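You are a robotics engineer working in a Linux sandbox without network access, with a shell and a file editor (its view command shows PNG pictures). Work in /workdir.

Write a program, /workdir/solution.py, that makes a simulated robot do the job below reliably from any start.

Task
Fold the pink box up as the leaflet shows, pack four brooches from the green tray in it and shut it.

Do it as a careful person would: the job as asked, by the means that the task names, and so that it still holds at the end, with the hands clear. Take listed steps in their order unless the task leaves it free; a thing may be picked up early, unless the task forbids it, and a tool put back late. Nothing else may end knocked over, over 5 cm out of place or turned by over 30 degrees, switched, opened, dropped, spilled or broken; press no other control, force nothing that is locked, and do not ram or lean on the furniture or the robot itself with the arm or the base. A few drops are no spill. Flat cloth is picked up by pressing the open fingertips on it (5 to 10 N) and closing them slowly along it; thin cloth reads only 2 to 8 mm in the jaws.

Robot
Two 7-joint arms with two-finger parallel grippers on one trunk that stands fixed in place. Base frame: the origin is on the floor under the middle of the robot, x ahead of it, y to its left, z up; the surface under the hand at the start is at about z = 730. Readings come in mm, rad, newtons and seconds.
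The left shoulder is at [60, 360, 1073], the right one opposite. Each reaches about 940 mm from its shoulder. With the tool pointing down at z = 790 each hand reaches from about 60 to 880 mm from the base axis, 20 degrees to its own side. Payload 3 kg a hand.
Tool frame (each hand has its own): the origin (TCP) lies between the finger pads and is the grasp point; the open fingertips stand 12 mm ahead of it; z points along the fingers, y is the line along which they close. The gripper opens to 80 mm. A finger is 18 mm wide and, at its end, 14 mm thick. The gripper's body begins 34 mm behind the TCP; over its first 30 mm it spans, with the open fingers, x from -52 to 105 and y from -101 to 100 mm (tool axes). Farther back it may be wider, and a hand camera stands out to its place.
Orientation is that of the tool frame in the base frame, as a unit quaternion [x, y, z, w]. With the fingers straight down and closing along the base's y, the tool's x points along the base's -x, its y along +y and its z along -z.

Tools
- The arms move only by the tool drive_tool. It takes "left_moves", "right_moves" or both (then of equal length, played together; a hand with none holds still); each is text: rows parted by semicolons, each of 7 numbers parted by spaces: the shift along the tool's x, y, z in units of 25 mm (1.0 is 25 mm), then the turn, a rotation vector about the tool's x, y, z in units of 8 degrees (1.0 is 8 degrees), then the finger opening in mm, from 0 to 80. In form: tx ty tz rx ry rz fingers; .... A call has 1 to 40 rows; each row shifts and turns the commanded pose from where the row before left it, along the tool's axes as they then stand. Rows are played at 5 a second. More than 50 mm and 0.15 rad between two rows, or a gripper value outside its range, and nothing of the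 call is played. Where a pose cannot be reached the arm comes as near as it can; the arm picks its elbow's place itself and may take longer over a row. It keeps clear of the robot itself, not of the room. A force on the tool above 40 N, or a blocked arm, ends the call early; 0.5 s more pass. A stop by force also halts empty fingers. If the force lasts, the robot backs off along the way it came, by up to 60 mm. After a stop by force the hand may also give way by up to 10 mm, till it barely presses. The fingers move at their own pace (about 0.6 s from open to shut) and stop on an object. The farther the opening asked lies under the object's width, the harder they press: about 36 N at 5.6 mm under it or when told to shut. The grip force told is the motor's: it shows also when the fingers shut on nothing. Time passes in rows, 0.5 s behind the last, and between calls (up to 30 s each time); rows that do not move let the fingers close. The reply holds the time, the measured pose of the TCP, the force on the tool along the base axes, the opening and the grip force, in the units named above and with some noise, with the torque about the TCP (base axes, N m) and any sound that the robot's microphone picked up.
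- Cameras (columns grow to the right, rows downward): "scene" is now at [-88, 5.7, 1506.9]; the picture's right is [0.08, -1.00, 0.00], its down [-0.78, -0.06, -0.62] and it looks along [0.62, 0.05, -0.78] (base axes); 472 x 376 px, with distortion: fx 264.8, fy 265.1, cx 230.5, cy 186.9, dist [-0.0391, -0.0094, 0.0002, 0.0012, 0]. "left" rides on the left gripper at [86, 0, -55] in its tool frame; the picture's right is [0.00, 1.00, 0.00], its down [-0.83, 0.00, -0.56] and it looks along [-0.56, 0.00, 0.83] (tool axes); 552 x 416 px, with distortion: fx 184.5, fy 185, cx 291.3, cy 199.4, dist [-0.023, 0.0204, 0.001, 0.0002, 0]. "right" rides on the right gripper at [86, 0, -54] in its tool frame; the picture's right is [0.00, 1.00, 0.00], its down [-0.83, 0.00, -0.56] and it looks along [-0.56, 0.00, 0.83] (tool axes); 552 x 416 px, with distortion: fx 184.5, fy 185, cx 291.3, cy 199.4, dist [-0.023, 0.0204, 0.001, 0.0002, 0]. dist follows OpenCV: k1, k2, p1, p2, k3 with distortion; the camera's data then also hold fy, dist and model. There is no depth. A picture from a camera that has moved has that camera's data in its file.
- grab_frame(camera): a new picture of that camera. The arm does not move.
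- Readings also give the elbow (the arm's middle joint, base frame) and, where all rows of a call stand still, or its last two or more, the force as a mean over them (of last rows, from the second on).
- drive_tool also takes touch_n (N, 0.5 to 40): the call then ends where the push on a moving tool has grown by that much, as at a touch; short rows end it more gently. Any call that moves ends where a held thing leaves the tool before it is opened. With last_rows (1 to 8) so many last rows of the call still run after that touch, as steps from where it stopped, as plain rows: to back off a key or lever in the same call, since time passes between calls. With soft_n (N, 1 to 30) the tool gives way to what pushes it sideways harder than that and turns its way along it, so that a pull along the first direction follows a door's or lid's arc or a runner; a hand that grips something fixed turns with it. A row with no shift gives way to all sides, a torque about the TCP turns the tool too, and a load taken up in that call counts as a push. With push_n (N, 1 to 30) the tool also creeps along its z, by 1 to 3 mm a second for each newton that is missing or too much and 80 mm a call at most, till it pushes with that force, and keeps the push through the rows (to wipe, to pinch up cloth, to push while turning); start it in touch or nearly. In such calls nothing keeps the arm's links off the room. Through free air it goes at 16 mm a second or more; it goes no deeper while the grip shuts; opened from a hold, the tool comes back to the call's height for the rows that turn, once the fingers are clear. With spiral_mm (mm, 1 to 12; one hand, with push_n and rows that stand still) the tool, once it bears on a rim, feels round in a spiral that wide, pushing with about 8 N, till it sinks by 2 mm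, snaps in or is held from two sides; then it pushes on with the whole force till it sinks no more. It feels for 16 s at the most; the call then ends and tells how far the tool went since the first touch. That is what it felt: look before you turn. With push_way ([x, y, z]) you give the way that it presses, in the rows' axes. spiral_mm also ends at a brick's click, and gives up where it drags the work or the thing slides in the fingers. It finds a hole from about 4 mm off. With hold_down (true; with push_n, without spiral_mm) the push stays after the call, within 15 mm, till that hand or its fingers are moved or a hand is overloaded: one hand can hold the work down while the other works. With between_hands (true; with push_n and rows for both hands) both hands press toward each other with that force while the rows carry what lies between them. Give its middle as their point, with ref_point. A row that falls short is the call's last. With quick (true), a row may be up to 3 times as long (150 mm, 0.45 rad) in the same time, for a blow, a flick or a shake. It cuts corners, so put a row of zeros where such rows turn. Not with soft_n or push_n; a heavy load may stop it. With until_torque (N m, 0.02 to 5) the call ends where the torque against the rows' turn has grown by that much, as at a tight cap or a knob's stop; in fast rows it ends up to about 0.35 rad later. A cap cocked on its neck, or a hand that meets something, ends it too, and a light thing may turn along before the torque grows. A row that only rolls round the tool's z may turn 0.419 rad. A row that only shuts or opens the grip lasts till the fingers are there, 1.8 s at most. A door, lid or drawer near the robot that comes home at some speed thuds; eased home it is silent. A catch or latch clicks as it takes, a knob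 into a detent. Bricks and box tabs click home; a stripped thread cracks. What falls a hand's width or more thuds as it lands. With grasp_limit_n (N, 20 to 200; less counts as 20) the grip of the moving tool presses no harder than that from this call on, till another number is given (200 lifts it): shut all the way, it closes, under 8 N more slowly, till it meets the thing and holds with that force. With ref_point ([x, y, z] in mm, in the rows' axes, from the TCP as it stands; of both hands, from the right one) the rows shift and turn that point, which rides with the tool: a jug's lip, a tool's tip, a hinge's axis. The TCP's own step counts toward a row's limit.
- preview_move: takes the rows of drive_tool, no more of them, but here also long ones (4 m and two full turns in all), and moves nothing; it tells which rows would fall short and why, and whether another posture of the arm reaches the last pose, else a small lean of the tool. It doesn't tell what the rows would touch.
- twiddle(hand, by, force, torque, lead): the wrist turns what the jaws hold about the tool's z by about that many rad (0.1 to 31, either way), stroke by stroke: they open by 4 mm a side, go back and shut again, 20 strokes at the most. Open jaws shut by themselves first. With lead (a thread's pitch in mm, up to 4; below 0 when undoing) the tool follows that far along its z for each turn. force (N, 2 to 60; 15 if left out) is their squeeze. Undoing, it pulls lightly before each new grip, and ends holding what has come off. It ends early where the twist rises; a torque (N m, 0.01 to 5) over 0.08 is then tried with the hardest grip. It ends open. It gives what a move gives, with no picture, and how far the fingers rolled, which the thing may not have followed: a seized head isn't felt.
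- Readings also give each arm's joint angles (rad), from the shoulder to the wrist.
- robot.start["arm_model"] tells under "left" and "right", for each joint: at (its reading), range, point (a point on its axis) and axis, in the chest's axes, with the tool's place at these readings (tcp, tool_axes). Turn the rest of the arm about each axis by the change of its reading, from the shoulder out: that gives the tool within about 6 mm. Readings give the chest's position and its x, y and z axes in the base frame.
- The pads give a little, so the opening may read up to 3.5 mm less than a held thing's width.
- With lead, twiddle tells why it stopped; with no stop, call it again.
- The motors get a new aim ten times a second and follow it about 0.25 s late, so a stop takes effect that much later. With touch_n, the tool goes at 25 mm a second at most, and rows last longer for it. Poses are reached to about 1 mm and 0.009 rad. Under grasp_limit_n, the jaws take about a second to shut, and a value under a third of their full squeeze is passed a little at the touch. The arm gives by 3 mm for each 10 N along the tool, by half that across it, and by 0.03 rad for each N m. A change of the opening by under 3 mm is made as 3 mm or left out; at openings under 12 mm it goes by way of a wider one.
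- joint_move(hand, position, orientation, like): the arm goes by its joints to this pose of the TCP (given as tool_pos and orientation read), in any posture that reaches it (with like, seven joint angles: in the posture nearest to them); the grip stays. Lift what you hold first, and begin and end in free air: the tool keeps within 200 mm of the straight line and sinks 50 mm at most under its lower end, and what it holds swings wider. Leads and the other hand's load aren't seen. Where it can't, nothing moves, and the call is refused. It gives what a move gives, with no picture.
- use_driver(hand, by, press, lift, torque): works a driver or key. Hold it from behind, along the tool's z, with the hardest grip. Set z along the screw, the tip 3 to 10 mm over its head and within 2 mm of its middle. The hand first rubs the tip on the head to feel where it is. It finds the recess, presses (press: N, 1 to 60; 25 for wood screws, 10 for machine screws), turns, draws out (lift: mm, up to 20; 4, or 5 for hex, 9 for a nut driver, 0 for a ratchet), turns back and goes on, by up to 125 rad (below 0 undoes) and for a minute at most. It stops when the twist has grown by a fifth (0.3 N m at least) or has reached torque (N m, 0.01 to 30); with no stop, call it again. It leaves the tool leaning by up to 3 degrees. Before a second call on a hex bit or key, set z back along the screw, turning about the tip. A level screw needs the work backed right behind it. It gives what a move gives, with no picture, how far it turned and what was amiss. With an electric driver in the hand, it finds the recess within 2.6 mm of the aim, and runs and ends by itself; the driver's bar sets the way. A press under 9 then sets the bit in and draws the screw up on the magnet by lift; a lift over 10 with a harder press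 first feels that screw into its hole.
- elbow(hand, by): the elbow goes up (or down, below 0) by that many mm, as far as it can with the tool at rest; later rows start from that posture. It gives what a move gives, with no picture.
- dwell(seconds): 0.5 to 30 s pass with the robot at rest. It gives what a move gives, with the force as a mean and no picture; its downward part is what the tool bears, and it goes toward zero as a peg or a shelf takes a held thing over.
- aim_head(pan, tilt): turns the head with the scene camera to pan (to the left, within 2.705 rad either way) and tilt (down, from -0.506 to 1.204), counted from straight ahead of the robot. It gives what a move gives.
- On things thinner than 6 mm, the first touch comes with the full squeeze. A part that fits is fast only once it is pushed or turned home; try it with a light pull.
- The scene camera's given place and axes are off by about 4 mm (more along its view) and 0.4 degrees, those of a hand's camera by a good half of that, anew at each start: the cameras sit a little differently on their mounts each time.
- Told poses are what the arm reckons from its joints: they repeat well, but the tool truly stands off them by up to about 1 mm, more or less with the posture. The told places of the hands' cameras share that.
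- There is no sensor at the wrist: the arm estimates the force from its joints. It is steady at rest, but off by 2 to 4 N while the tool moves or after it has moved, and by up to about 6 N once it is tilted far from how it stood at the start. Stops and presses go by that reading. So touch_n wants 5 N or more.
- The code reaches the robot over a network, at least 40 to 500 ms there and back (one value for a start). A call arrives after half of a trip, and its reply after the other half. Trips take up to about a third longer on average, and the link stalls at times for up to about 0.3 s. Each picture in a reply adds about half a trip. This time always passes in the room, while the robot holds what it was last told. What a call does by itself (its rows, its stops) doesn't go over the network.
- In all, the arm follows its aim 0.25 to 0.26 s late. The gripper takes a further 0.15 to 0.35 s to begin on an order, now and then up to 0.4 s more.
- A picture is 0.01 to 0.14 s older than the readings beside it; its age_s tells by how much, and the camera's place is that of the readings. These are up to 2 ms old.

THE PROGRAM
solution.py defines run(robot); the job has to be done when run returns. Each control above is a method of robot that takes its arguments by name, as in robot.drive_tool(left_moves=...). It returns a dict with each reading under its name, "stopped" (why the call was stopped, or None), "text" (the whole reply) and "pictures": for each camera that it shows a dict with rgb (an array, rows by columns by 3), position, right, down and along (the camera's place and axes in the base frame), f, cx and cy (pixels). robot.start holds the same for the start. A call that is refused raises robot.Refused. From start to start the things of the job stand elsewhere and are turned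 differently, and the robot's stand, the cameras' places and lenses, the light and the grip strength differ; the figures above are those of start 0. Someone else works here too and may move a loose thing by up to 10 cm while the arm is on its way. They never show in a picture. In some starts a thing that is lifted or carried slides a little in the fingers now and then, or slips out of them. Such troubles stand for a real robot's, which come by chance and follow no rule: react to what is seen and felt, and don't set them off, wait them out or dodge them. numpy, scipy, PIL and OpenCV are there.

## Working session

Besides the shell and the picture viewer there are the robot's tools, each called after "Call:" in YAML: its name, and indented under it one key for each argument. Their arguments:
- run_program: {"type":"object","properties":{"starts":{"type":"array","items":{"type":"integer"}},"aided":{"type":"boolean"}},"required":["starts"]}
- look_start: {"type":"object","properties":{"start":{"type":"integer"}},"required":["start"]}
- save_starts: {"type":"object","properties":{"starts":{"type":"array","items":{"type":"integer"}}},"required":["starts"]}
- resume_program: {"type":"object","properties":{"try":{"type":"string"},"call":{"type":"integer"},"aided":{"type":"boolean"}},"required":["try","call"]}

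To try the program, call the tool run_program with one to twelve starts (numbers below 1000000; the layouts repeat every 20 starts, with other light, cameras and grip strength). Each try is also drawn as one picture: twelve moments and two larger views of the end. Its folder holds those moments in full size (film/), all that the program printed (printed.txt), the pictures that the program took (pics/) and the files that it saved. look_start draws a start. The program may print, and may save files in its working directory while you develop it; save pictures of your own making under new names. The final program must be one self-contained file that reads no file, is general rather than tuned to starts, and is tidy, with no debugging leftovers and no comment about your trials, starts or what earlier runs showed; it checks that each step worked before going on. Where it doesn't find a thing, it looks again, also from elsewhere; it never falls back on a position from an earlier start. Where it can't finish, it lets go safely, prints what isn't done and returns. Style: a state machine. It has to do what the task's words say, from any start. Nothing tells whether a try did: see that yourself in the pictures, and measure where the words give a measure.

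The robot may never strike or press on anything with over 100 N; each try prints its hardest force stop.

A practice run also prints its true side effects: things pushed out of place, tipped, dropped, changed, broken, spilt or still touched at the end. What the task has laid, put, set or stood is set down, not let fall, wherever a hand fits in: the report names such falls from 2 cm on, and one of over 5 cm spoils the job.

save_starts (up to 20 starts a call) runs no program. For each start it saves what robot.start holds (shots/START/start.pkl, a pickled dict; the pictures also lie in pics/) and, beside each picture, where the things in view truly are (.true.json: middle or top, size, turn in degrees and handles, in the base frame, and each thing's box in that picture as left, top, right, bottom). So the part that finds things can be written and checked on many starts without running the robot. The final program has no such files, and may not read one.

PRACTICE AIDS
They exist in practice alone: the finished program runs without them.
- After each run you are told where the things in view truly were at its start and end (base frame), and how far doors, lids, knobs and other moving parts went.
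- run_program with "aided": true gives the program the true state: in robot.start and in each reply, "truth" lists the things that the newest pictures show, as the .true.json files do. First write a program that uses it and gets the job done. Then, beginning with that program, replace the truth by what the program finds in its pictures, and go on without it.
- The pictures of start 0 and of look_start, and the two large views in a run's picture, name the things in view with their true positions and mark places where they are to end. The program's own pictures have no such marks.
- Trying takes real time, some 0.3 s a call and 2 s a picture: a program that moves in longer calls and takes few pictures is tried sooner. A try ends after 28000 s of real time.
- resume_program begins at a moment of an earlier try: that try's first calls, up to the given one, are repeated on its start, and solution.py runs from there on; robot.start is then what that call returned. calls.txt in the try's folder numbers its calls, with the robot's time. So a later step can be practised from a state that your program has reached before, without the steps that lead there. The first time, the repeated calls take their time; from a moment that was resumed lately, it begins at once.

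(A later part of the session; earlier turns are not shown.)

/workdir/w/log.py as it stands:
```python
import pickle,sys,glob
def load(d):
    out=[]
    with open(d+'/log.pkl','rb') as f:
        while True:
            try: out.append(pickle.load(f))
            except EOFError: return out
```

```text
truly, at the end (base frame, mm): pink box lid middle [435.0, 95.0, 778.0], turned to 94.4 degrees (shut 90.0, open 0.0); pink box wall top middle [433.0, 20.0, 781.0], turned to 83.7 degrees (shut 90.0, open 0.0); green tray middle [476.0, -183.0, 735.0], turned -125.0 degrees; pink box front wall middle [433.0, 16.0, 756.0], turned to 89.4 degrees (shut 90.0, open 0.0); pink box back wall middle [436.0, 161.0, 756.0], turned to 87.5 degrees (shut 90.0, open 0.0); pink box inner wall middle [433.0, 23.0, 757.0], turned to 95.4 degrees (shut 90.0, open 0.0); pink box lid flap middle [433.0, 28.0, 756.0], turned to 85.3 degrees (shut 90.0, open 0.0); pink box left side middle [353.0, 90.0, 756.0], turned to 89.7 degrees (shut 90.0, open 0.0); pink box right side middle [516.0, 86.0, 756.0], turned to 89.7 degrees (shut 90.0, open 0.0); box leaflet middle [799.0, 162.0, 863.0], turned -95.0 degrees
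truly, parts that move: pink box right side turns from 90 (shut) to 0 (open) degrees: -0 at the start, -0 to 150.4 on the way, 89.7 at the end; pink box right front ear turns from 90 (shut) to 0 (open) degrees: -0 at the start, -40.2 to 147.3 on the way, 89.7 at the end; pink box right back ear turns from 90 (shut) to 0 (open) degrees: 0 at the start, -40.1 to 172 on the way, 89.4 at the end; pink box front wall turns from 90 (shut) to 0 (open) degrees: -0 at the start, -0 to 90.4 on the way, 89.4 at the end; pink box back wall turns from 90 (shut) to 0 (open) degrees: -0 at the start, -0.1 to 90.5 on the way, 87.5 at the end; pink box wall top turns from 90 (shut) to 0 (open) degrees: -0 at the start, -0.1 to 97.6 on the way, 83.7 at the end; pink box inner wall turns from 90 (shut) to 0 (open) degrees: 0 at the start, 0 to 107 on the way, 95.4 at the end; pink box left side turns from 90 (shut) to 0 (open) degrees: -0 at the start, -0 to 154.3 on the way, 89.7 at the end
ing 19.4
   roll opening 9.0
[158 t291] slide_box m0.0 a0.90 true 461 172 y-2 err 0.8 -0.2 0.4 | fw 90/90 wt 90/80 iw 90/98 fs 90/89 fbe 89/89 ffe 90/90 ns 90/89 nbe 89/90 nfe 90/90
[170 t311] fold_wing 1 m0.0 a0.85 true 432 90 y0 err 0.2 0.1 0.1 | fw 90/90 wt 90/81 iw 90/98 fs 90/89 fbe 89/89 ffe 90/90 ns 90/89 nbe 89/90 nfe 90/90
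[194 t355] fold_wing -1 m0.0 a0.87 true 434 91 y1 err 0.2 0.4 0.0 | fw 90/90 wt 90/81 iw 90/98 fs 90/89 fw 88/89 fbe 89/89 ffe 90/90 ns 90/89 nbe 89/90 nfe 90/90
[219 t399] fold_flap m0.0 a0.95 true 434 91 y0 err -0.0 -0.5 0.6 | fw 90/90 wt 90/81 iw 90/98 fs 90/89 fw 88/89 fbe 89/89 ffe 90/90 ns 90/89 nw 88/88 nbe 89/90 nfe 90/90
[243 t445] raise_back_wall m0.0 a0.94 true 433 91 y0 err 0.7 -0.3 0.3 | fw 90/90 wt 90/81 iw 90/98 flap 72/70 fs 90/89 fw 88/89 fbe 89/89 ffe 90/90 ns 90/89 nw 88/88 nbe 89/90 nfe 90/90
[258 t478] fetch_brooch 0 m0.0 a0.95 true 434 90 y0 err -0.1 -0.2 0.2 | fw 90/90 wt 90/81 iw 90/98 bw 37/90 lid -3/0 flap 72/70 fs 90/89 fw 88/89 fbe 89/90 ffe 90/90 ns 90/89 nw 88/88 nbe 89/90 nfe 90/90
[278 t510] fetch_brooch 1 m0.0 a0.93 true 434 90 y0 err 0.1 -0.2 0.2 | fw 90/90 wt 90/81 iw 90/98 bw 37/34 lid -3/0 flap 72/70 fs 90/89 fw 88/89 fbe 89/90 ffe 90/90 ns 90/89 nw 88/88 nbe 89/90 nfe 90/90
    packed [[1.0, 35.0]]
[298 t541] fetch_brooch 2 m0.0 a0.91 true 434 90 y0 err -0.1 -0.0 0.2 | fw 90/90 wt 90/81 iw 90/98 bw 37/34 lid -3/0 flap 72/70 fs 90/89 fw 88/89 fbe 89/90 ffe 90/90 ns 90/89 nw 88/88 nbe 89/90 nfe 90/90
    packed [[1.0, -21.0], [1.0, 34.0]]
[318 t573] fetch_brooch 3 m0.0 a0.91 true 434 90 y0 err -0.0 0.1 0.2 | fw 90/90 wt 90/81 iw 90/98 bw 37/34 lid -3/0 flap 72/70 fs 90/89 fw 88/89 fbe 89/90 ffe 90/90 ns 90/89 nw 88/88 nbe 89/90 nfe 90/90
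    packed [[1.0, -21.0], [1.0, 34.0], [43.0, 7.0]]
[338 t604] shut_lid m0.0 a0.95 true 434 90 y0 err -0.0 -0.2 0.2 | fw 90/90 wt 90/81 iw 90/98 bw 37/34 lid -3/0 flap 72/70 fs 90/89 fw 88/89 fbe 89/90 ffe 90/90 ns 90/89 nw 88/88 nbe 89/90 nfe 90/90
    packed [[1.0, -21.0], [1.0, 35.0], [42.0, 8.0], [-43.0, 6.0]]
The box is folded, packed and shut.
[356 t646] None m0.0 a0.94 true 434 88 y-1 err -0.0 0.3 -0.2 | fw 90/89 wt 90/84 iw 90/95 bw 87/88 lid 90/94 flap 88/85 fs 90/90 fw 88/89 fbe 89/89 ffe 90/90 ns 90/90 nw 88/88 nbe 89/90 nfe 90/90
    packed [[1.0, -21.0], [1.0, 35.0], [42.0, 8.0], [-43.0, 6.0]]
{'scene': array([0., 0., 0., 0., 0., 0.]), 'right': array([ 2.1,  1.7,  4.4, -0.3, -0. ,  0.4]), 'left': array([ 1.7,  2. ,  2.3, -0.1,  0.2,  0.4])} 332.0

start 7: the program ran to its end; ended at 815 s after 390 calls; force stops 1, the hardest at 41 N; side effects: none; picture: runs/060_start7/film.png
truly, at the start (base frame, mm): pink box middle [579.0, 69.0, 731.0], turned -2.0 degrees; brooch middle [489.0, -272.0, 746.0], turned 60.0 degrees; pink box inside top [579.0, 71.0, 733.0], turned -2.0 degrees; brooch middle [514.0, -343.0, 746.0], turned 140.0 degrees; brooch middle [585.0, -317.0, 746.0], turned 100.0 degrees; brooch middle [560.0, -247.0, 746.0], turned 20.0 degrees; green tray middle [537.0, -295.0, 735.0], turned -160.0 degrees; pink box left side middle [473.0, 73.0, 731.0], turned to -0.0 degrees (shut 90.0, open 0.0); pink box left front ear middle [469.0, -24.0, 731.0], turned to -0.0 degrees (shut 90.0, open 0.0); pink box left back ear middle [477.0, 169.0, 731.0], turned to 0.0 degrees (shut 90.0, open 0.0); pink box front wall middle [575.0, -27.0, 731.0], turned to -0.0 degrees (shut 90.0, open 0.0); pink box wall top middle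 [574.0, -55.0, 731.0], turned to -0.0 degrees (shut 90.0, open 0.0); pink box back wall middle [583.0, 165.0, 731.0], turned to -0.0 degrees (shut 90.0, open 0.0); pink box inner wall middle [573.0, -82.0, 731.0], turned to 0.0 degrees (shut 90.0, open 0.0); pink box left lid wing middle [491.0, 263.0, 731.0], turned to 0.0 degrees (shut 90.0, open 0.0); pink box lid middle [586.0, 256.0, 731.0], turned to 0.0 degrees (shut 90.0, open 0.0)
truly, at the end (base frame, mm): pink box lid middle [435.0, 97.0, 779.0], turned to 93.5 degrees (shut 90.0, open 0.0); pink box wall top middle [434.0, 22.0, 781.0], turned to 88.0 degrees (shut 90.0, open 0.0); pink box front wall middle [434.0, 18.0, 756.0], turned to 89.4 degrees (shut 90.0, open 0.0); pink box back wall middle [436.0, 163.0, 756.0], turned to 87.5 degrees (shut 90.0, open 0.0); pink box inner wall middle [434.0, 26.0, 757.0], turned to 91.2 degrees (shut 90.0, open 0.0); pink box lid flap middle [434.0, 30.0, 758.0], turned to 86.2 degrees (shut 90.0, open 0.0); pink box left lid wing middle [358.0, 96.0, 761.0], turned to 89.8 degrees (shut 90.0, open 0.0); pink box left side middle [354.0, 91.0, 756.0], turned to 89.6 degrees (shut 90.0, open 0.0); pink box right side middle [517.0, 89.0, 756.0], turned to 89.6 degrees (shut 90.0, open 0.0); green tray middle [537.0, -295.0, 735.0], turned -160.0 degrees; box leaflet middle [837.0, 99.0, 863.0], turned -95.0 degrees
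truly, parts that move: pink box left side turns from 90 (shut) to 0 (open) degrees: -0 at the start, -0 to 151.9 on the way, 89.6 at the end; pink box left front ear turns from 90 (shut) to 0 (open) degrees: -0 at the start, -45.6 to 145.2 on the way, 89.6 at the end; pink box left back ear turns from 90 (shut) to 0 (open) degrees: 0 at the start, -45.5 to 172 on the way, 89.9 at the end; pink box front wall turns from 90 (shut) to 0 (open) degrees: -0 at the start, -0 to 90.6 on the way, 89.4 at the end; pink box wall top turns from 90 (shut) to 0 (open) degrees: -0 at the start, -0.1 to 97.4 on the way, 88 at the end; pink box back wall turns from 90 (shut) to 0 (open) degrees: -0 at the start, -0.2 to 90.5 on the way, 87.5 at the end; pink box inner wall turns from 90 (shut) to 0 (open) degrees: 0 at the start, 0 to 108.5 on the way, 91.2 at the end; pink box left lid wing turns from 90 (shut) to 0 (open) degrees: 0 at the start, 0 to 172 on the way, 89.8 at the end
m0.0 a0.77 true 432 91 y0 err 0.1 1.0 -0.1 | fw 90/89 wt 90/89 iw 90/90 fs 90/89 fbe 90/91 ffe 90/90 ns 90/89 nbe 89/91 nfe 90/90
[220 t456] fold_wing -1 m0.0 a0.73 true 433 92 y1 err 1.1 0.8 -0.1 | fw 90/89 wt 90/89 iw 90/90 fs 90/89 fw 88/89 fbe 90/91 ffe 90/90 ns 90/89 nbe 89/91 nfe 90/90
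[245 t513] fold_flap m0.0 a0.82 true 434 93 y0 err 1.1 0.7 0.5 | fw 90/89 wt 90/89 iw 90/90 fs 90/89 fw 88/89 fbe 90/91 ffe 90/90 ns 90/89 nw 90/90 nbe 89/91 nfe 90/90
[270 t566] raise_back_wall m0.0 a0.85 true 434 92 y0 err 0.0 -0.4 0.0 | fw 90/89 wt 90/89 iw 90/90 flap 70/71 fs 90/89 fw 88/89 fbe 90/91 ffe 90/90 ns 90/89 nw 90/90 nbe 89/91 nfe 90/90
[285 t604] fetch_brooch 0 m0.0 a0.86 true 434 92 y0 err -0.1 -1.1 -0.2 | fw 90/89 wt 90/88 iw 90/91 bw 38/90 lid -3/0 flap 70/70 fs 90/89 fw 88/89 fbe 90/91 ffe 90/90 ns 90/89 nw 90/90 nbe 89/91 nfe 90/90
[301 t634] stow_brooch 0 m0.0 a0.83 true 434 92 y0 err -0.2 -0.8 -0.3 | fw 90/89 wt 90/88 iw 90/91 bw 38/36 lid -3/0 flap 70/70 fs 90/89 fw 88/89 fbe 90/91 ffe 90/90 ns 90/89 nw 90/90 nbe 89/91 nfe 90/90
[312 t654] fetch_brooch 1 m0.0 a0.82 true 434 92 y0 err -0.3 -0.6 -0.3 | fw 90/89 wt 90/88 iw 90/91 bw 38/36 lid -3/0 flap 70/70 fs 90/89 fw 88/89 fbe 90/91 ffe 90/90 ns 90/89 nw 90/90 nbe 89/91 nfe 90/90
    packed [[1.0, 34.0]]
[332 t693] fetch_brooch 2 m0.0 a0.86 true 434 92 y0 err -0.4 -0.2 -0.2 | fw 90/89 wt 90/88 iw 90/91 bw 38/36 lid -3/0 flap 70/70 fs 90/89 fw 88/89 fbe 90/91 ffe 90/90 ns 90/89 nw 90/90 nbe 89/91 nfe 90/90
    packed [[0.0, -21.0], [1.0, 34.0]]
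[352 t731] fetch_brooch 3 m0.0 a0.81 true 434 92 y0 err 0.4 -1.3 -0.0 | fw 90/89 wt 90/88 iw 90/91 bw 38/36 lid -3/0 flap 70/70 fs 90/89 fw 88/89 fbe 90/91 ffe 90/90 ns 90/89 nw 90/90 nbe 89/91 nfe 90/90
    packed [[-0.0, -20.0], [1.0, 35.0], [42.0, 10.0]]
[372 t768] shut_lid m0.0 a0.81 true 434 92 y0 err -0.5 -1.0 -0.3 | fw 90/89 wt 90/88 iw 90/91 bw 38/36 lid -3/0 flap 70/70 fs 90/89 fw 88/89 fbe 90/91 ffe 90/90 ns 90/89 nw 90/90 nbe 89/91 nfe 90/90
    packed [[0.0, -20.0], [2.0, 35.0], [42.0, 9.0], [-44.0, 7.0]]
The box is folded, packed and shut.
[390 t814] None m0.1 a0.88 true 435 90 y-1 err -0.4 0.3 0.6 | fw 90/89 wt 90/88 iw 90/91 bw 86/88 lid 91/94 flap 88/86 fs 90/90 fw 88/89 fbe 90/90 ffe 90/90 ns 90/90 nw 90/90 nbe 89/90 nfe 90/90
    packed [[0.0, -20.0], [2.0, 35.0], [42.0, 9.0], [-44.0, 7.0]]
{'scene': array([0., 0., 0., 0., 0., 0.]), 'right': array([-0. ,  2.3, -0.3, -0.3, -0.1,  0.5]), 'left': array([3.9, 0.8, 3.8, 0.2, 0.2, 0.6])} 332.0

start 10: the program ran to its end; ended at 739 s after 350 calls; force stops 0; side effects: none; picture: runs/060_start10/film.png
truly, at the start (base frame, mm): pink box middle [575.0, 221.0, 731.0], turned -8.0 degrees; brooch middle [789.0, -95.0, 746.0], turned -57.0 degrees; pink box inside top [575.0, 223.0, 733.0], turned -8.0 degrees; brooch middle [706.0, -160.0, 746.0], turned -17.0 degrees; brooch middle [715.0, -85.0, 746.0], turned 23.0 degrees; brooch middle [780.0, -170.0, 746.0], turned -97.0 degrees; pink box left side middle [470.0, 236.0, 731.0], turned to -0.0 degrees (shut 90.0, open 0.0); pink box left back ear middle [483.0, 330.0, 731.0], turned to 0.0 degrees (shut 90.0, open 0.0); pink box back wall middle [588.0, 317.0, 731.0], turned to -0.0 degrees (shut 90.0, open 0.0); pink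 box left front ear middle [457.0, 139.0, 731.0], turned to -0.0 degrees (shut 90.0, open 0.0); pink box front wall middle [562.0, 126.0, 731.0], turned to -0.0 degrees (shut 90.0, open 0.0); pink box wall top middle [558.0, 98.0, 731.0], turned to -0.0 degrees (shut 90.0, open 0.0); pink box left lid wing middle [506.0, 423.0, 731.0], turned to 0.0 degrees (shut 90.0, open 0.0); pink box right side middle [680.0, 207.0, 731.0], turned to -0.0 degrees (shut 90.0, open 0.0); pink box inner wall middle [555.0, 71.0, 731.0], turned to 0.0 degrees (shut 90.0, open 0.0); pink box lid middle [601.0, 407.0, 731.0], turned to 0.0 degrees (shut 90.0, open 0.0)
truly, at the end (base frame, mm): pink box lid middle [541.0, 97.0, 778.0], turned to 93.0 degrees (shut 90.0, open 0.0); pink box wall top middle [538.0, 23.0, 781.0], turned to 81.2 degrees (shut 90.0, open 0.0); pink box front wall middle [538.0, 19.0, 756.0], turned to 89.5 degrees (shut 90.0, open 0.0); pink box back wall middle [543.0, 163.0, 756.0], turned to 89.0 degrees (shut 90.0, open 0.0); pink box inner wall middle [538.0, 26.0, 757.0], turned to 97.9 degrees (shut 90.0, open 0.0); pink box left lid wing middle [464.0, 97.0, 760.0], turned to 89.5 degrees (shut 90.0, open 0.0); pink box left side middle [459.0, 94.0, 756.0], turned to 89.5 degrees (shut 90.0, open 0.0); pink box right side middle [622.0, 88.0, 756.0], turned to 89.5 degrees (shut 90.0, open 0.0); green tray middle [747.0, -127.0, 735.0], turned 83.0 degrees; box leaflet middle [918.0, 257.0, 863.0], turned -80.0 degrees
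truly, parts that move: pink box left side turns from 90 (shut) to 0 (open) degrees: -0 at the start, -0.5 to 152.1 on the way, 89.5 at the end; pink box left back ear turns from 90 (shut) to 0 (open) degrees: 0 at the start, -46.3 to 172 on the way, 89.7 at the end; pink box back wall turns from 90 (shut) to 0 (open) degrees: -0 at the start, -0.1 to 90.5 on the way, 89 at the end; pink box left front ear turns from 90 (shut) to 0 (open) degrees: -0 at the start, -46.4 to 146.9 on the way, 89.6 at the end; pink box front wall turns from 90 (shut) to 0 (open) degrees: -0 at the start, -0.1 to 90.6 on the way, 89.5 at the end; pink box wall top turns from 90 (shut) to 0 (open) degrees: -0 at the start, -0.1 to 97.8 on the way, 81.2 at the end; pink box left lid wing turns from 90 (shut) to 0 (open) degrees: 0 at the start, 0 to 172 on the way, 89.5 at the end; pink box right side turns from 90 (shut) to 0 (open) degrees: -0 at the start, -0 to 148.7 on the way, 89.5 at the end
   roll opening 17.0
   roll opening 9.0
[151 t325] slide_box m0.0 a0.90 true 554 214 y-3 err 1.7 0.9 0.4 | fw 90/90 wt 90/80 iw 90/98 fs 90/89 fbe 90/90 ffe 90/90 ns 90/89 nbe 89/90 nfe 90/90
[163 t350] fold_wing 1 m0.0 a0.86 true 538 90 y0 err 1.3 0.1 0.1 | fw 90/90 wt 90/81 iw 90/98 fs 90/89 fbe 90/90 ffe 90/90 ns 90/89 nbe 89/90 nfe 90/90
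[188 t401] fold_wing -1 m0.0 a0.87 true 539 91 y1 err 0.9 0.5 -0.4 | fw 90/90 wt 90/81 iw 90/98 fs 90/89 fw 90/90 fbe 90/90 ffe 90/90 ns 90/89 nbe 89/90 nfe 90/90
[212 t450] fold_flap m0.0 a0.90 true 539 91 y0 err 1.6 0.8 0.0 | fw 90/90 wt 90/81 iw 90/98 fs 90/89 fw 90/90 fbe 90/90 ffe 90/90 ns 90/89 nw 90/90 nbe 89/90 nfe 90/90
[235 t502] raise_back_wall m0.0 a0.94 true 540 93 y0 err 1.3 -0.3 -0.1 | fw 90/90 wt 90/81 iw 90/98 flap 72/71 fs 90/89 fw 90/90 fbe 90/90 ffe 90/90 ns 90/89 nw 90/90 nbe 89/90 nfe 90/90
[250 t540] fetch_brooch 0 m0.0 a0.90 true 540 93 y0 err 1.5 -1.0 -0.4 | fw 90/90 wt 90/81 iw 90/98 bw 35/90 lid 1/0 flap 72/71 fs 90/89 fw 90/90 fbe 90/90 ffe 90/90 ns 90/89 nw 90/90 nbe 89/90 nfe 90/90
[272 t580] fetch_brooch 1 m0.0 a0.88 true 540 93 y0 err 1.6 -1.0 -0.3 | fw 90/90 wt 90/81 iw 90/98 bw 35/35 lid 1/0 flap 72/71 fs 90/89 fw 90/90 fbe 90/90 ffe 90/90 ns 90/89 nw 90/90 nbe 89/90 nfe 90/90
    packed [[1.0, 32.0]]
[292 t616] fetch_brooch 2 m0.0 a0.89 true 540 93 y0 err 1.4 -1.2 -0.4 | fw 90/90 wt 90/81 iw 90/98 bw 35/35 lid 1/0 flap 72/71 fs 90/89 fw 90/90 fbe 90/90 ffe 90/90 ns 90/89 nw 90/90 nbe 89/90 nfe 90/90
    packed [[2.0, -20.0], [1.0, 32.0]]
[312 t654] fetch_brooch 3 m0.0 a0.87 true 540 93 y0 err 1.3 -1.2 -0.4 | fw 90/90 wt 90/81 iw 90/98 bw 35/35 lid 1/0 flap 72/71 fs 90/89 fw 90/90 fbe 90/90 ffe 90/90 ns 90/89 nw 90/90 nbe 89/90 nfe 90/90
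    packed [[2.0, -20.0], [1.0, 32.0], [43.0, 9.0]]
[332 t692] shut_lid m0.0 a0.91 true 540 93 y0 err 1.4 -0.5 -0.4 | fw 90/90 wt 90/81 iw 90/98 bw 35/35 lid 1/0 flap 72/71 fs 90/89 fw 90/90 fbe 90/90 ffe 90/90 ns 90/89 nw 90/90 nbe 89/90 nfe 90/90
    packed [[2.0, -21.0], [1.0, 32.0], [43.0, 9.0], [-44.0, 7.0]]
The box is folded, packed and shut.
[350 t737] None m0.1 a0.86 true 541 91 y-2 err 0.2 0.0 0.5 | fw 90/90 wt 90/81 iw 90/98 bw 89/89 lid 89/93 flap 88/87 fs 90/90 fw 90/90 fbe 90/90 ffe 90/90 ns 90/90 nw 90/90 nbe 89/90 nfe 90/90
    packed [[2.0, -21.0], [1.0, 32.0], [43.0, 9.0], [-44.0, 7.0]]
{'scene': array([0., 0., 0., 0., 0., 0.]), 'right': array([ 1.4,  4.2,  6.5, -0.5,  0.1,  0.4]), 'left': array([4.3, 0.5, 5.9, 0.1, 0.1, 0.6])} 440.0

start 16: the program ran to its end; ended at 673 s after 364 calls; force stops 0; side effects: none; picture: runs/060_start16/film.png
truly, at the start (base frame, mm): pink box middle [560.0, 203.0, 731.0], turned 2.0 degrees; brooch middle [474.0, -41.0, 746.0], turned -95.0 degrees; pink box inside top [560.0, 205.0, 733.0], turned 2.0 degrees; brooch middle [480.0, -115.0, 746.0], turned -175.0 degrees; brooch middle [555.0, -108.0, 746.0], turned -135.0 degrees; brooch middle [549.0, -33.0, 746.0], turned -55.0 degrees; green tray middle [514.0, -74.0, 735.0], turned 5.0 degrees; pink box left back ear middle [451.0, 295.0, 731.0], turned to 0.0 degrees (shut 90.0, open 0.0); pink box left side middle [454.0, 200.0, 731.0], turned to -0.0 degrees (shut 90.0, open 0.0); pink box back wall middle [557.0, 299.0, 731.0], turned to -0.0 degrees (shut 90.0, open 0.0); pink box inner wall middle [565.0, 52.0, 731.0], turned to 0.0 degrees (shut 90.0, open 0.0); pink box left lid wing middle [458.0, 390.0, 731.0], turned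 to 0.0 degrees (shut 90.0, open 0.0); pink box lid middle [554.0, 390.0, 731.0], turned to 0.0 degrees (shut 90.0, open 0.0); pink box left front ear middle [457.0, 102.0, 731.0], turned to -0.0 degrees (shut 90.0, open 0.0); pink box wall top middle [564.0, 79.0, 731.0], turned to -0.0 degrees (shut 90.0, open 0.0); pink box front wall middle [563.0, 107.0, 731.0], turned to -0.0 degrees (shut 90.0, open 0.0)
truly, at the end (base frame, mm): pink box lid middle [437.0, 128.0, 779.0], turned to 93.8 degrees (shut 90.0, open 0.0); pink box wall top middle [436.0, 53.0, 781.0], turned to 80.5 degrees (shut 90.0, open 0.0); green tray middle [512.0, -71.0, 735.0], turned 6.0 degrees; pink box back wall middle [438.0, 194.0, 756.0], turned to 87.5 degrees (shut 90.0, open 0.0); pink box front wall middle [436.0, 50.0, 756.0], turned to 89.5 degrees (shut 90.0, open 0.0); pink box inner wall middle [436.0, 57.0, 757.0], turned to 98.5 degrees (shut 90.0, open 0.0); pink box lid flap middle [436.0, 61.0, 757.0], turned to 86.0 degrees (shut 90.0, open 0.0); pink box left side middle [355.0, 122.0, 756.0], turned to 89.6 degrees (shut 90.0, open 0.0); pink box right side middle [518.0, 120.0, 756.0], turned to 89.6 degrees (shut 90.0, open 0.0); box leaflet middle [824.0, 321.0, 863.0], turned -82.0 degrees
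truly, parts that move: pink box left back ear turns from 90 (shut) to 0 (open) degrees: 0 at the start, -52.2 to 172 on the way, 89.5 at the end; pink box left side turns from 90 (shut) to 0 (open) degrees: -0 at the start, -0 to 153.8 on the way, 89.6 at the end; pink box back wall turns from 90 (shut) to 0 (open) degrees: -0 at the start, -0.2 to 90.5 on the way, 87.5 at the end; pink box inner wall turns from 90 (shut) to 0 (open) degrees: 0 at the start, 0 to 106.3 on the way, 98.5 at the end; pink box left lid wing turns from 90 (shut) to 0 (open) degrees: 0 at the start, -0.8 to 172 on the way, 88.9 at the end; pink box lid turns from 90 (shut) to 0 (open) degrees: 0 at the start, -0.2 to 93.8 on the way, 93.8 at the end; pink box left front ear turns from 90 (shut) to 0 (open) degrees: -0 at the start, -52.2 to 149 on the way, 89.6 at the end; pink box wall top turns from 90 (shut) to 0 (open) degrees: -0 at the start, -0.1 to 97.7 on the way, 80.5 at the end
9.0
[162 t305] slide_box m0.0 a0.93 true 456 254 y1 err 0.5 -0.4 -0.2 | fw 90/90 wt 90/80 iw 90/99 fs 90/89 fbe 89/90 ffe 90/90 ns 90/89 nbe 88/90 nfe 90/90
[175 t329] fold_wing 1 m0.0 a0.78 true 433 119 y0 err -0.1 -0.2 0.1 | fw 90/90 wt 90/80 iw 90/99 fs 90/89 fbe 89/90 ffe 90/90 ns 90/89 nbe 88/90 nfe 90/90
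[200 t373] fold_wing -1 m0.0 a0.82 true 436 121 y1 err -0.9 -0.3 0.1 | fw 90/90 wt 90/80 iw 90/99 fs 90/89 fw 89/89 fbe 89/90 ffe 90/90 ns 90/89 nbe 88/90 nfe 90/90
[226 t418] fold_flap m0.0 a0.88 true 437 122 y1 err -0.9 -0.2 -0.4 | fw 90/90 wt 90/80 iw 90/99 fs 90/89 fw 89/89 fbe 89/90 ffe 90/90 ns 90/89 nw 89/89 nbe 88/90 nfe 90/90
[251 t468] raise_back_wall m0.0 a0.92 true 436 122 y0 err -0.7 0.5 0.1 | fw 90/90 wt 90/80 iw 90/99 flap 74/71 fs 90/89 fw 89/89 fbe 89/90 ffe 90/90 ns 90/89 nw 89/89 nbe 88/90 nfe 90/90
[266 t502] fetch_brooch 0 m0.0 a0.81 true 436 123 y0 err -0.6 1.2 0.1 | fw 90/90 wt 90/80 iw 90/99 bw 40/90 lid -6/-0 flap 74/70 fs 90/89 fw 89/89 fbe 89/90 ffe 90/90 ns 90/89 nw 89/89 nbe 88/90 nfe 90/90
[286 t536] fetch_brooch 1 m0.0 a0.85 true 436 123 y0 err -0.4 0.2 0.2 | fw 90/90 wt 90/80 iw 90/99 bw 40/34 lid -6/-0 flap 74/70 fs 90/89 fw 89/89 fbe 89/90 ffe 90/90 ns 90/89 nw 89/89 nbe 88/90 nfe 90/90
    packed [[0.0, 35.0]]
[306 t569] fetch_brooch 2 m0.0 a0.84 true 436 123 y0 err -0.2 0.4 0.4 | fw 90/90 wt 90/80 iw 90/99 bw 40/34 lid -6/-0 flap 74/70 fs 90/89 fw 89/89 fbe 89/90 ffe 90/90 ns 90/89 nw 89/89 nbe 88/90 nfe 90/90
    packed [[-2.0, -21.0], [-0.0, 34.0]]
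[326 t600] fetch_brooch 3 m0.0 a0.82 true 436 123 y0 err -0.2 -0.1 0.3 | fw 90/90 wt 90/80 iw 90/99 bw 40/34 lid -6/-0 flap 74/70 fs 90/89 fw 89/89 fbe 89/90 ffe 90/90 ns 90/89 nw 89/89 nbe 88/90 nfe 90/90
    packed [[-2.0, -20.0], [-0.0, 35.0], [41.0, 9.0]]
[346 t631] shut_lid m0.0 a0.80 true 436 123 y0 err 0.2 -0.2 0.4 | fw 90/90 wt 90/80 iw 90/99 bw 40/34 lid -6/-0 flap 74/70 fs 90/89 fw 89/89 fbe 89/90 ffe 90/90 ns 90/89 nw 89/89 nbe 88/90 nfe 90/90
    packed [[-3.0, -20.0], [-1.0, 35.0], [41.0, 9.0], [-46.0, 8.0]]
The box is folded, packed and shut.
[364 t672] None m0.0 a0.86 true 437 121 y-1 err -0.5 0.3 0.1 | fw 90/90 wt 90/80 iw 90/98 bw 89/88 lid 87/94 flap 88/86 fs 90/90 fw 89/89 fbe 89/89 ffe 90/90 ns 90/90 nw 89/89 nbe 88/90 nfe 90/90
    packed [[-3.0, -20.0], [-1.0, 35.0], [41.0, 9.0], [-46.0, 8.0]]
{'scene': array([0., 0., 0., 0., 0., 0.]), 'right': array([ 4.3,  3.4, -0.6,  0. ,  0. , -0.1]), 'left': array([ 2. ,  3. ,  0.4, -0.5,  0.2,  0. ])} 334.0
```

View /workdir/runs/060_start1/film.png

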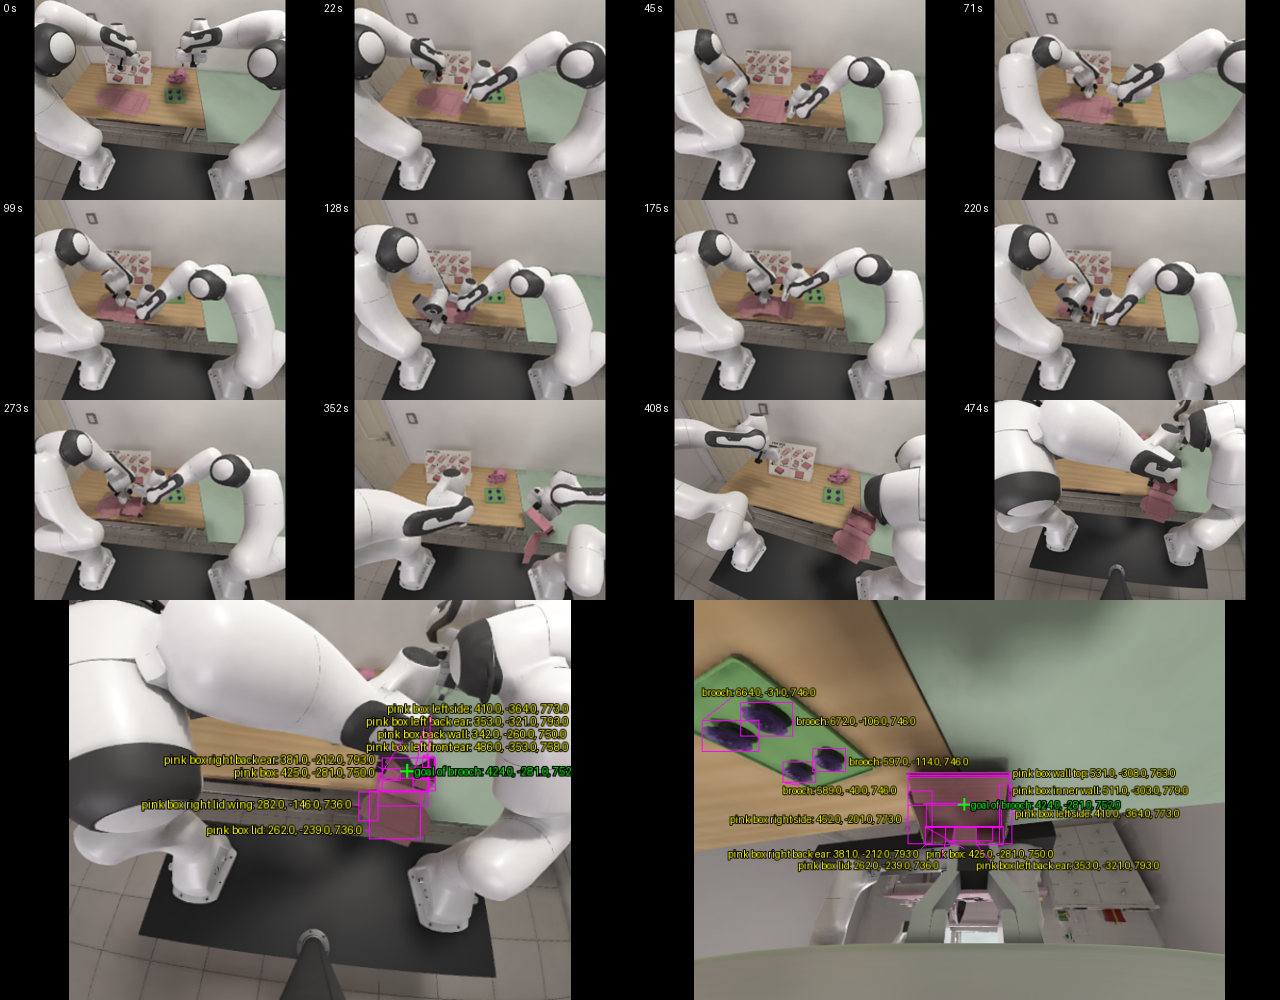

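```bash
cd /workdir/w; cat tr.py; sed -n 150,200p ../runs/060_start1/calls.txt | cut -c1-110
```

```text
from dev import *
# tr.py run from to hand keys
R=Run(sys.argv[1]); a0,a1=int(sys.argv[2]),int(sys.argv[3]); hands=sys.argv[4]; keys=[k for k in PANELS if (''.join(w[0] for w in k.split()) if ' ' in k else k) in sys.argv[5:]]
f=lambda v:'['+' '.join('%.1f'%x for x in v)+']'
for i in range(a0,min(a1+1,len(R.L))):
    a,m=R.L[i]
    if m['call']=='grab_frame': print(i+1,'pic'); continue
    B=R.box(i); s='%d'%(i+1)
    for h in ('left','right'):
        if h[0] in hands:
            Q=Rotation.from_quat(a[h+'_orientation']).as_matrix()
            s+=' %s %s F%s o%.1f'%(h[0],f(B.to_box(vec(*a[h+'_tool_pos'])+12*Q[:,2])),f(vec(*a[h+'_contact_force'])@B.axes),a[h+'_opening'])
    if a.get('truth') is not None:
        T=R.true(i); s+=' | %.0f %.0f %.0f '%(*B.to_box(T.origin)[:2],T['yaw']-B['yaw'])+' '.join('%.0f'%T[k] for k in keys)
    print(s,(a['stopped'] or '')[:50],'click'*a['text'].count('click'))
150 267.8 s drive_tool
151 271.4 s drive_tool
152 273.4 s drive_tool
153 278.3 s drive_tool
154 281.7 s drive_tool
155 283.6 s drive_tool
156 285.2 s drive_tool
157 287.7 s drive_tool
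158 289.7 s drive_tool
159 290.9 s drive_tool
160 292.3 s drive_tool
161 293.1 s drive_tool
162 293.9 s drive_tool
163 294.8 s drive_tool
164 295.6 s drive_tool
165 296.4 s drive_tool
166 299.2 s drive_tool
167 302.5 s drive_tool
168 304.2 s drive_tool
169 304.3 s grab_frame
170 304.6 s grab_frame
171 307.7 s drive_tool
172 310.9 s drive_tool
173 311.1 s grab_frame
174 312.5 s drive_tool
175 314.1 s drive_tool
176 316.9 s drive_tool
177 318.6 s drive_tool
178 320.0 s drive_tool
179 323.0 s drive_tool
180 325.0 s drive_tool
181 325.1 s grab_frame
182 325.3 s grab_frame
183 339.1 s drive_tool
184 340.9 s drive_tool
185 341.0 s grab_frame
186 341.2 s grab_frame
187 351.9 s drive_tool
188 353.5 s drive_tool
189 353.6 s grab_frame
190 353.8 s grab_frame
191 364.4 s drive_tool
192 365.4 s drive_tool
193 369.8 s drive_tool
194 371.0 s aim_head
195 371.1 s grab_frame
196 377.2 s drive_tool
197 381.4 s drive_tool
198 383.1 s drive_tool
199 388.4 s drive_tool
200 389.7 s aim_head
```

```bash
cd /workdir/w; python3 tr.py 060_start1/ 153 182 r fw wt iw 2>&1 | cut -c1-150; sed -i 's|def rundir(r): return .*|def rundir(r): return sorted(glob.glob("/workdir/runs/%s*"%r.rstrip("/")),key=len)[0]|' dev.py; echo; python3 tr.py 060_start0 138 153 r fw wt iw | cut -c1-150;  python3 tr.py 060_start7 150 185 r fw wt iw | cut -c1-150
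```

```text
Traceback (most recent call last):
  File "/workdir/w/tr.py", line 3, in <module>
    R=Run(sys.argv[1]); a0,a1=int(sys.argv[2]),int(sys.argv[3]); hands=sys.argv[4]; keys=[k for k in PANELS if (''.join(w[0] for w in k.split()) if ' 
  File "/workdir/w/dev.py", line 17, in __init__
    s.d=rundir(r); s.L=load(s.d); fs=sorted(f for f in glob.glob(s.d+'/pics/*.png') if '/000_' not in f)
                       ~~~~^^^^^
  File "/workdir/w/log.py", line 4, in load
    with open(d+'/log.pkl','rb') as f:
         ~~~~^^^^^^^^^^^^^^^^^^^
NotADirectoryError: [Errno 20] Not a directory: '/workdir/runs/060_start1/calls.txt/log.pkl'

139 r [41.9 -188.2 2.1] F[0.7 -1.6 -2.2] o0.0 | 1 1 -0 0 -0 0 0  
140 r [42.3 -174.6 36.0] F[-0.7 1.0 -2.7] o0.0 | 0 1 -0 14 12 10 0  
141 r [42.3 -111.5 83.9] F[0.7 -3.0 1.0] o0.0 | 1 2 -0 55 26 11 0  
142 r [41.9 -85.7 76.3] F[1.6 -1.0 1.1] o0.0 | 0 2 -0 78 20 6 0  
143 r [42.4 -55.4 45.7] F[-0.9 -0.9 4.8] o37.0 | 0 2 -0 90 78 12 0  
144 r [42.4 -55.6 45.3] F[-0.6 -1.0 3.8] o36.9 | 0 2 -0 90 81 10 0  
145 r [42.6 -54.1 34.1] F[-1.7 1.0 5.5] o37.0 | 0 2 -0 90 98 17 0  
146 r [42.9 -57.2 17.0] F[1.8 0.1 5.4] o29.1 | 0 1 -0 90 98 51 0  
147 r [42.2 -66.5 17.0] F[0.5 2.7 4.9] o9.0 | 0 2 -0 90 72 108 0  
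148 r [42.2 -67.5 13.9] F[1.1 -0.9 -0.8] o12.0 | 0 1 -0 90 76 103 0  
149 r [42.4 -67.6 7.1] F[1.5 -0.4 1.8] o12.0 | 0 1 -0 90 76 103 0  
150 r [42.6 -67.3 6.6] F[0.9 -0.6 4.2] o12.0 | 0 1 -0 90 81 98 0  clickclick
151 r [42.1 -67.3 74.4] F[1.5 1.4 -3.5] o40.0 | 0 1 -0 90 81 98 0  
152 r [-20.5 -199.8 158.9] F[0.5 1.4 -2.1] o0.0 | 0 1 -0 90 81 98 0  
153 r [-19.9 -200.3 159.0] F[2.1 1.4 -2.4] o0.0 | 0 1 -0 90 81 98 0  
154 pic
151 r [41.8 -204.5 13.2] F[1.1 -1.9 1.6] o0.0 | 1 2 -0 0 -0 0 0  
152 r [41.8 -204.5 13.2] F[1.1 -1.5 1.5] o0.0 | 2 2 -0 0 -0 0 0  
153 r [42.9 -200.3 2.2] F[0.1 0.1 0.5] o0.0 | 2 2 -0 0 -0 0 0  
154 r [42.2 -188.6 2.2] F[0.8 0.3 1.0] o0.0 | 2 2 -0 0 -0 0 0  
155 r [42.3 -175.4 35.9] F[0.6 -3.2 0.8] o0.0 | 1 3 -0 13 12 10 0  
156 r [43.2 -111.3 82.9] F[1.3 -4.3 2.7] o0.0 | 1 3 -0 44 44 11 0  
157 r [42.8 -85.5 75.6] F[2.7 -4.7 3.4] o0.0 | 1 3 -0 46 69 12 0  
158 r [42.9 -54.1 57.3] F[-4.6 -2.1 30.5] o37.9 | 1 2 -0 88 65 9 0  
159 r [43.2 -54.4 57.3] F[-4.4 -2.8 31.1] o38.1 | 1 2 -0 88 66 9 0  
160 r [44.1 -51.5 57.9] F[1.4 -2.1 4.6] o39.2 | 2 4 1 90 63 8 0 stopped in row 3 (right hand): the force on the to 
161 r [42.2 -55.2 32.5] F[0.5 0.8 6.0] o39.4 | 1 3 -0 88 97 22 0  
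162 r [42.0 -58.8 16.4] F[-1.7 0.7 5.4] o29.4 | 1 -0 -0 89 97 53 0  
163 r [42.2 -68.2 16.7] F[0.4 0.6 11.2] o9.0 | -0 1 1 90 72 108 0  
164 r [42.1 -68.9 14.8] F[-0.5 -0.3 6.0] o12.5 | 1 -1 -0 90 70 105 0  
165 r [42.3 -68.9 10.1] F[1.2 -2.3 8.9] o12.0 | 1 -1 -0 90 70 106 0  
166 r [42.4 -68.7 8.1] F[0.7 -1.2 9.1] o12.0 | 1 -1 -0 90 70 106 0  
167 r [42.4 -68.7 8.1] F[1.5 -2.0 13.2] o11.8 | 1 -1 -0 90 70 107 0  
168 r [42.5 -68.7 7.9] F[0.3 -3.8 17.3] o11.8 | 1 -1 -0 90 70 107 0  
169 r [42.7 -68.6 7.8] F[-1.4 -5.8 22.1] o12.0 | 1 -1 -0 90 70 106 0  
170 r [42.9 -68.4 7.8] F[-3.0 -7.5 26.6] o12.0 | 1 -1 -0 90 70 106 0  
171 r [41.9 -68.3 73.3] F[1.7 -2.3 0.9] o40.0 | -0 -1 -0 90 70 106 0  
172 r [-20.5 -200.6 159.7] F[-1.0 0.4 0.5] o0.0 | -0 -1 -0 90 70 106 0  
173 r [-20.2 -201.0 159.5] F[0.4 0.1 2.1] o0.0 | -0 -1 -0 90 70 106 0  
174 pic
175 pic
176 r [-19.6 -201.0 159.5] F[0.6 -0.5 1.1] o0.0 | -0 -1 -0 90 70 106 0  
177 r [-0.6 -69.9 80.7] F[0.6 0.6 1.5] o30.1 | -0 -1 -0 90 70 106 0  
178 pic
179 r [-0.5 -67.9 21.6] F[1.7 0.4 0.9] o30.1 | -0 -1 -0 90 70 106 0  
180 r [0.6 -67.0 21.0] F[2.0 0.6 0.7] o9.0 | 1 2 -0 90 73 108 0  
181 r [-27.2 -138.4 21.4] F[0.0 0.7 1.3] o9.0 | -27 -70 -0 90 72 108 0  
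182 r [0.2 -66.9 21.3] F[-0.7 1.0 0.9] o30.1 | 0 1 0 90 73 106 0  
183 r [0.7 -67.3 91.4] F[-0.2 -0.4 1.5] o30.1 | 0 1 0 90 73 106 0  
184 r [-19.6 -198.7 160.2] F[0.1 -0.5 1.6] o0.0 | 0 1 0 90 73 106 0  
185 r [-19.6 -199.0 160.2] F[1.5 0.2 1.3] o0.0 | 0 1 0 90 73 106 0  
186 pic
```

```bash
cd /workdir/w; python3 tr.py 060_start1 151 182 r fw wt iw 2>&1 | cut -c1-150; grep -v '^  *packed' ../runs/060_start7/printed.txt | sed -n 9,20p | cut -c1-150; for s in 0 4 7 10 16; do echo $s $(grep -c 'roll opening' ../runs/060_start$s/printed.txt); grep -E '^[a-z_]+:|   press' ../runs/060_start$s/printed.txt; done
```

```text
152 r [42.1 -85.1 75.7] F[1.5 -3.8 0.9] o0.0 | -1 1 -1 44 72 11 0  
153 r [42.3 -52.3 58.1] F[-3.8 -1.7 24.5] o37.8 | -1 1 -1 90 64 8 0  
154 r [42.4 -52.3 58.1] F[-3.6 -1.6 24.5] o37.8 | -1 1 -1 90 64 8 0  
155 r [43.0 -50.2 55.9] F[-0.5 -1.6 3.6] o39.5 | 0 3 0 90 70 10 0 stopped in row 6 (right hand): the force on the to 
156 r [42.4 -54.4 33.2] F[0.6 -0.7 6.0] o39.5 | 0 3 0 88 98 21 0  
157 r [42.1 -58.4 15.2] F[0.2 0.6 4.9] o30.5 | -1 0 0 89 97 53 0  
158 r [42.8 -68.4 15.7] F[-0.4 -0.1 5.4] o9.0 | -1 -1 0 90 70 110 0  
159 r [42.5 -67.7 13.8] F[0.8 -0.6 0.9] o14.0 | -1 -3 0 89 72 101 0  
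160 r [43.0 -67.1 12.7] F[0.3 -2.2 11.4] o14.3 | -1 -2 0 89 72 101 0  
161 r [43.5 -66.6 10.8] F[-0.3 -3.4 11.7] o14.3 | -1 -2 0 89 72 101 0  
162 r [43.6 -66.6 9.7] F[-0.3 -2.5 12.1] o14.6 | -1 -2 0 89 72 101 0  
163 r [43.8 -66.7 8.0] F[-0.3 -3.9 15.4] o14.3 | -1 -2 0 89 72 102 0  
164 r [43.8 -66.6 7.9] F[-1.8 -5.6 19.6] o14.3 | -1 -2 0 89 72 102 0  
165 r [43.9 -66.5 7.9] F[-3.2 -7.6 23.0] o14.3 | -1 -2 0 89 72 102 0  
166 r [42.0 -67.4 73.3] F[0.9 -1.1 -1.2] o40.3 | -2 -2 0 89 72 102 0  
167 r [-20.3 -201.0 158.1] F[1.8 -0.4 -0.7] o0.0 | -2 -2 0 89 72 102 0  
168 r [-19.9 -201.0 158.3] F[1.9 -1.8 0.2] o0.0 | -2 -2 0 89 72 102 0  
169 pic
170 pic
171 r [-19.5 -200.1 158.3] F[2.1 -1.6 0.6] o0.0 | -0 -1 -0 89 72 102 0  
172 r [0.1 -68.6 81.1] F[-0.1 -0.9 -0.1] o30.0 | -0 -1 -0 89 72 102 0  
173 pic
174 r [-0.6 -67.8 21.8] F[0.7 0.7 0.1] o30.0 | -0 -1 -0 89 72 102 0  
175 r [-0.7 -68.1 21.9] F[1.5 1.0 0.6] o9.0 | -0 0 -0 90 70 110 0  
176 r [-21.6 -210.2 21.6] F[0.4 -1.1 2.2] o9.0 | -22 -142 1 90 70 111 0  
177 r [-0.1 -67.9 21.4] F[0.5 1.0 1.1] o30.2 | 0 -7 0 87 68 83 0  
178 r [-0.8 -67.4 91.3] F[0.9 -0.7 0.0] o30.2 | 0 -15 0 86 65 76 0  
179 r [-20.7 -199.3 159.4] F[0.7 0.6 -1.2] o11.5 | -85 -189 90 89 72 102 0  
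180 r [-20.5 -199.5 159.2] F[0.2 0.2 -0.8] o11.2 | -85 -189 90 89 71 102 0  
181 pic
182 pic
183 r [-17.4 -200.0 160.7] F[9.5 2.0 0.0] o20.7 | -62 -155 68 90 44 122 0  
[134 t279] fold_ear -1 1 m0.0 a0.88 true 459 164 y0 err -0.3 -3.1 -0.1 | fs 82/83 fbe 90/92 ffe 93/75 ns 84/83 nbe -24/-25 nfe 86/75
[148 t307] lock_front m0.0 a0.82 true 459 164 y0 err -0.7 -2.0 0.4 | fs 82/82 fbe 90/92 ffe 93/75 ns 84/84 nbe 89/92 nfe 86/75
   roll opening 9.0
[175 t363] slide_box m0.0 a0.79 true 458 161 y0 err 0.4 1.1 0.2 | fw 90/90 wt 90/70 iw 90/106 fs 90/88 fbe 90/91 ffe 90/90 ns 90/88 nbe 89/91 nfe 90/9
[187 t388] press_tabs 1 m0.0 a0.76 true 432 91 y0 err 1.1 1.2 0.1 | fw 90/90 wt 90/73 iw 90/106 fs 90/88 fbe 90/91 ffe 90/90 ns 90/88 nbe 89/91 nfe 90
   press [-4.  -3.9 25.6] 2
[196 t407] fold_wing 1 m0.0 a0.77 true 432 91 y0 err 0.1 1.0 -0.1 | fw 90/89 wt 90/89 iw 90/90 fs 90/89 fbe 90/91 ffe 90/90 ns 90/89 nbe 89/91 nfe 90/
[220 t456] fold_wing -1 m0.0 a0.73 true 433 92 y1 err 1.1 0.8 -0.1 | fw 90/89 wt 90/89 iw 90/90 fs 90/89 fw 88/89 fbe 90/91 ffe 90/90 ns 90/89 nbe 89/
[245 t513] fold_flap m0.0 a0.82 true 434 93 y0 err 1.1 0.7 0.5 | fw 90/89 wt 90/89 iw 90/90 fs 90/89 fw 88/89 fbe 90/91 ffe 90/90 ns 90/89 nw 90/90 nb
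[270 t566] raise_back_wall m0.0 a0.85 true 434 92 y0 err 0.0 -0.4 0.0 | fw 90/89 wt 90/89 iw 90/90 flap 70/71 fs 90/89 fw 88/89 fbe 90/91 ffe 90/90 ns
[285 t604] fetch_brooch 0 m0.0 a0.86 true 434 92 y0 err -0.1 -1.1 -0.2 | fw 90/89 wt 90/88 iw 90/91 bw 38/90 lid -3/0 flap 70/70 fs 90/89 fw 88/89 fbe
[301 t634] stow_brooch 0 m0.0 a0.83 true 434 92 y0 err -0.2 -0.8 -0.3 | fw 90/89 wt 90/88 iw 90/91 bw 38/36 lid -3/0 flap 70/70 fs 90/89 fw 88/89 fbe 
0 1
4 2
7 1
calibrate: the pictures of the blank disagree
   press [-4.  -3.9 25.6] 2
10 3
16 4
```

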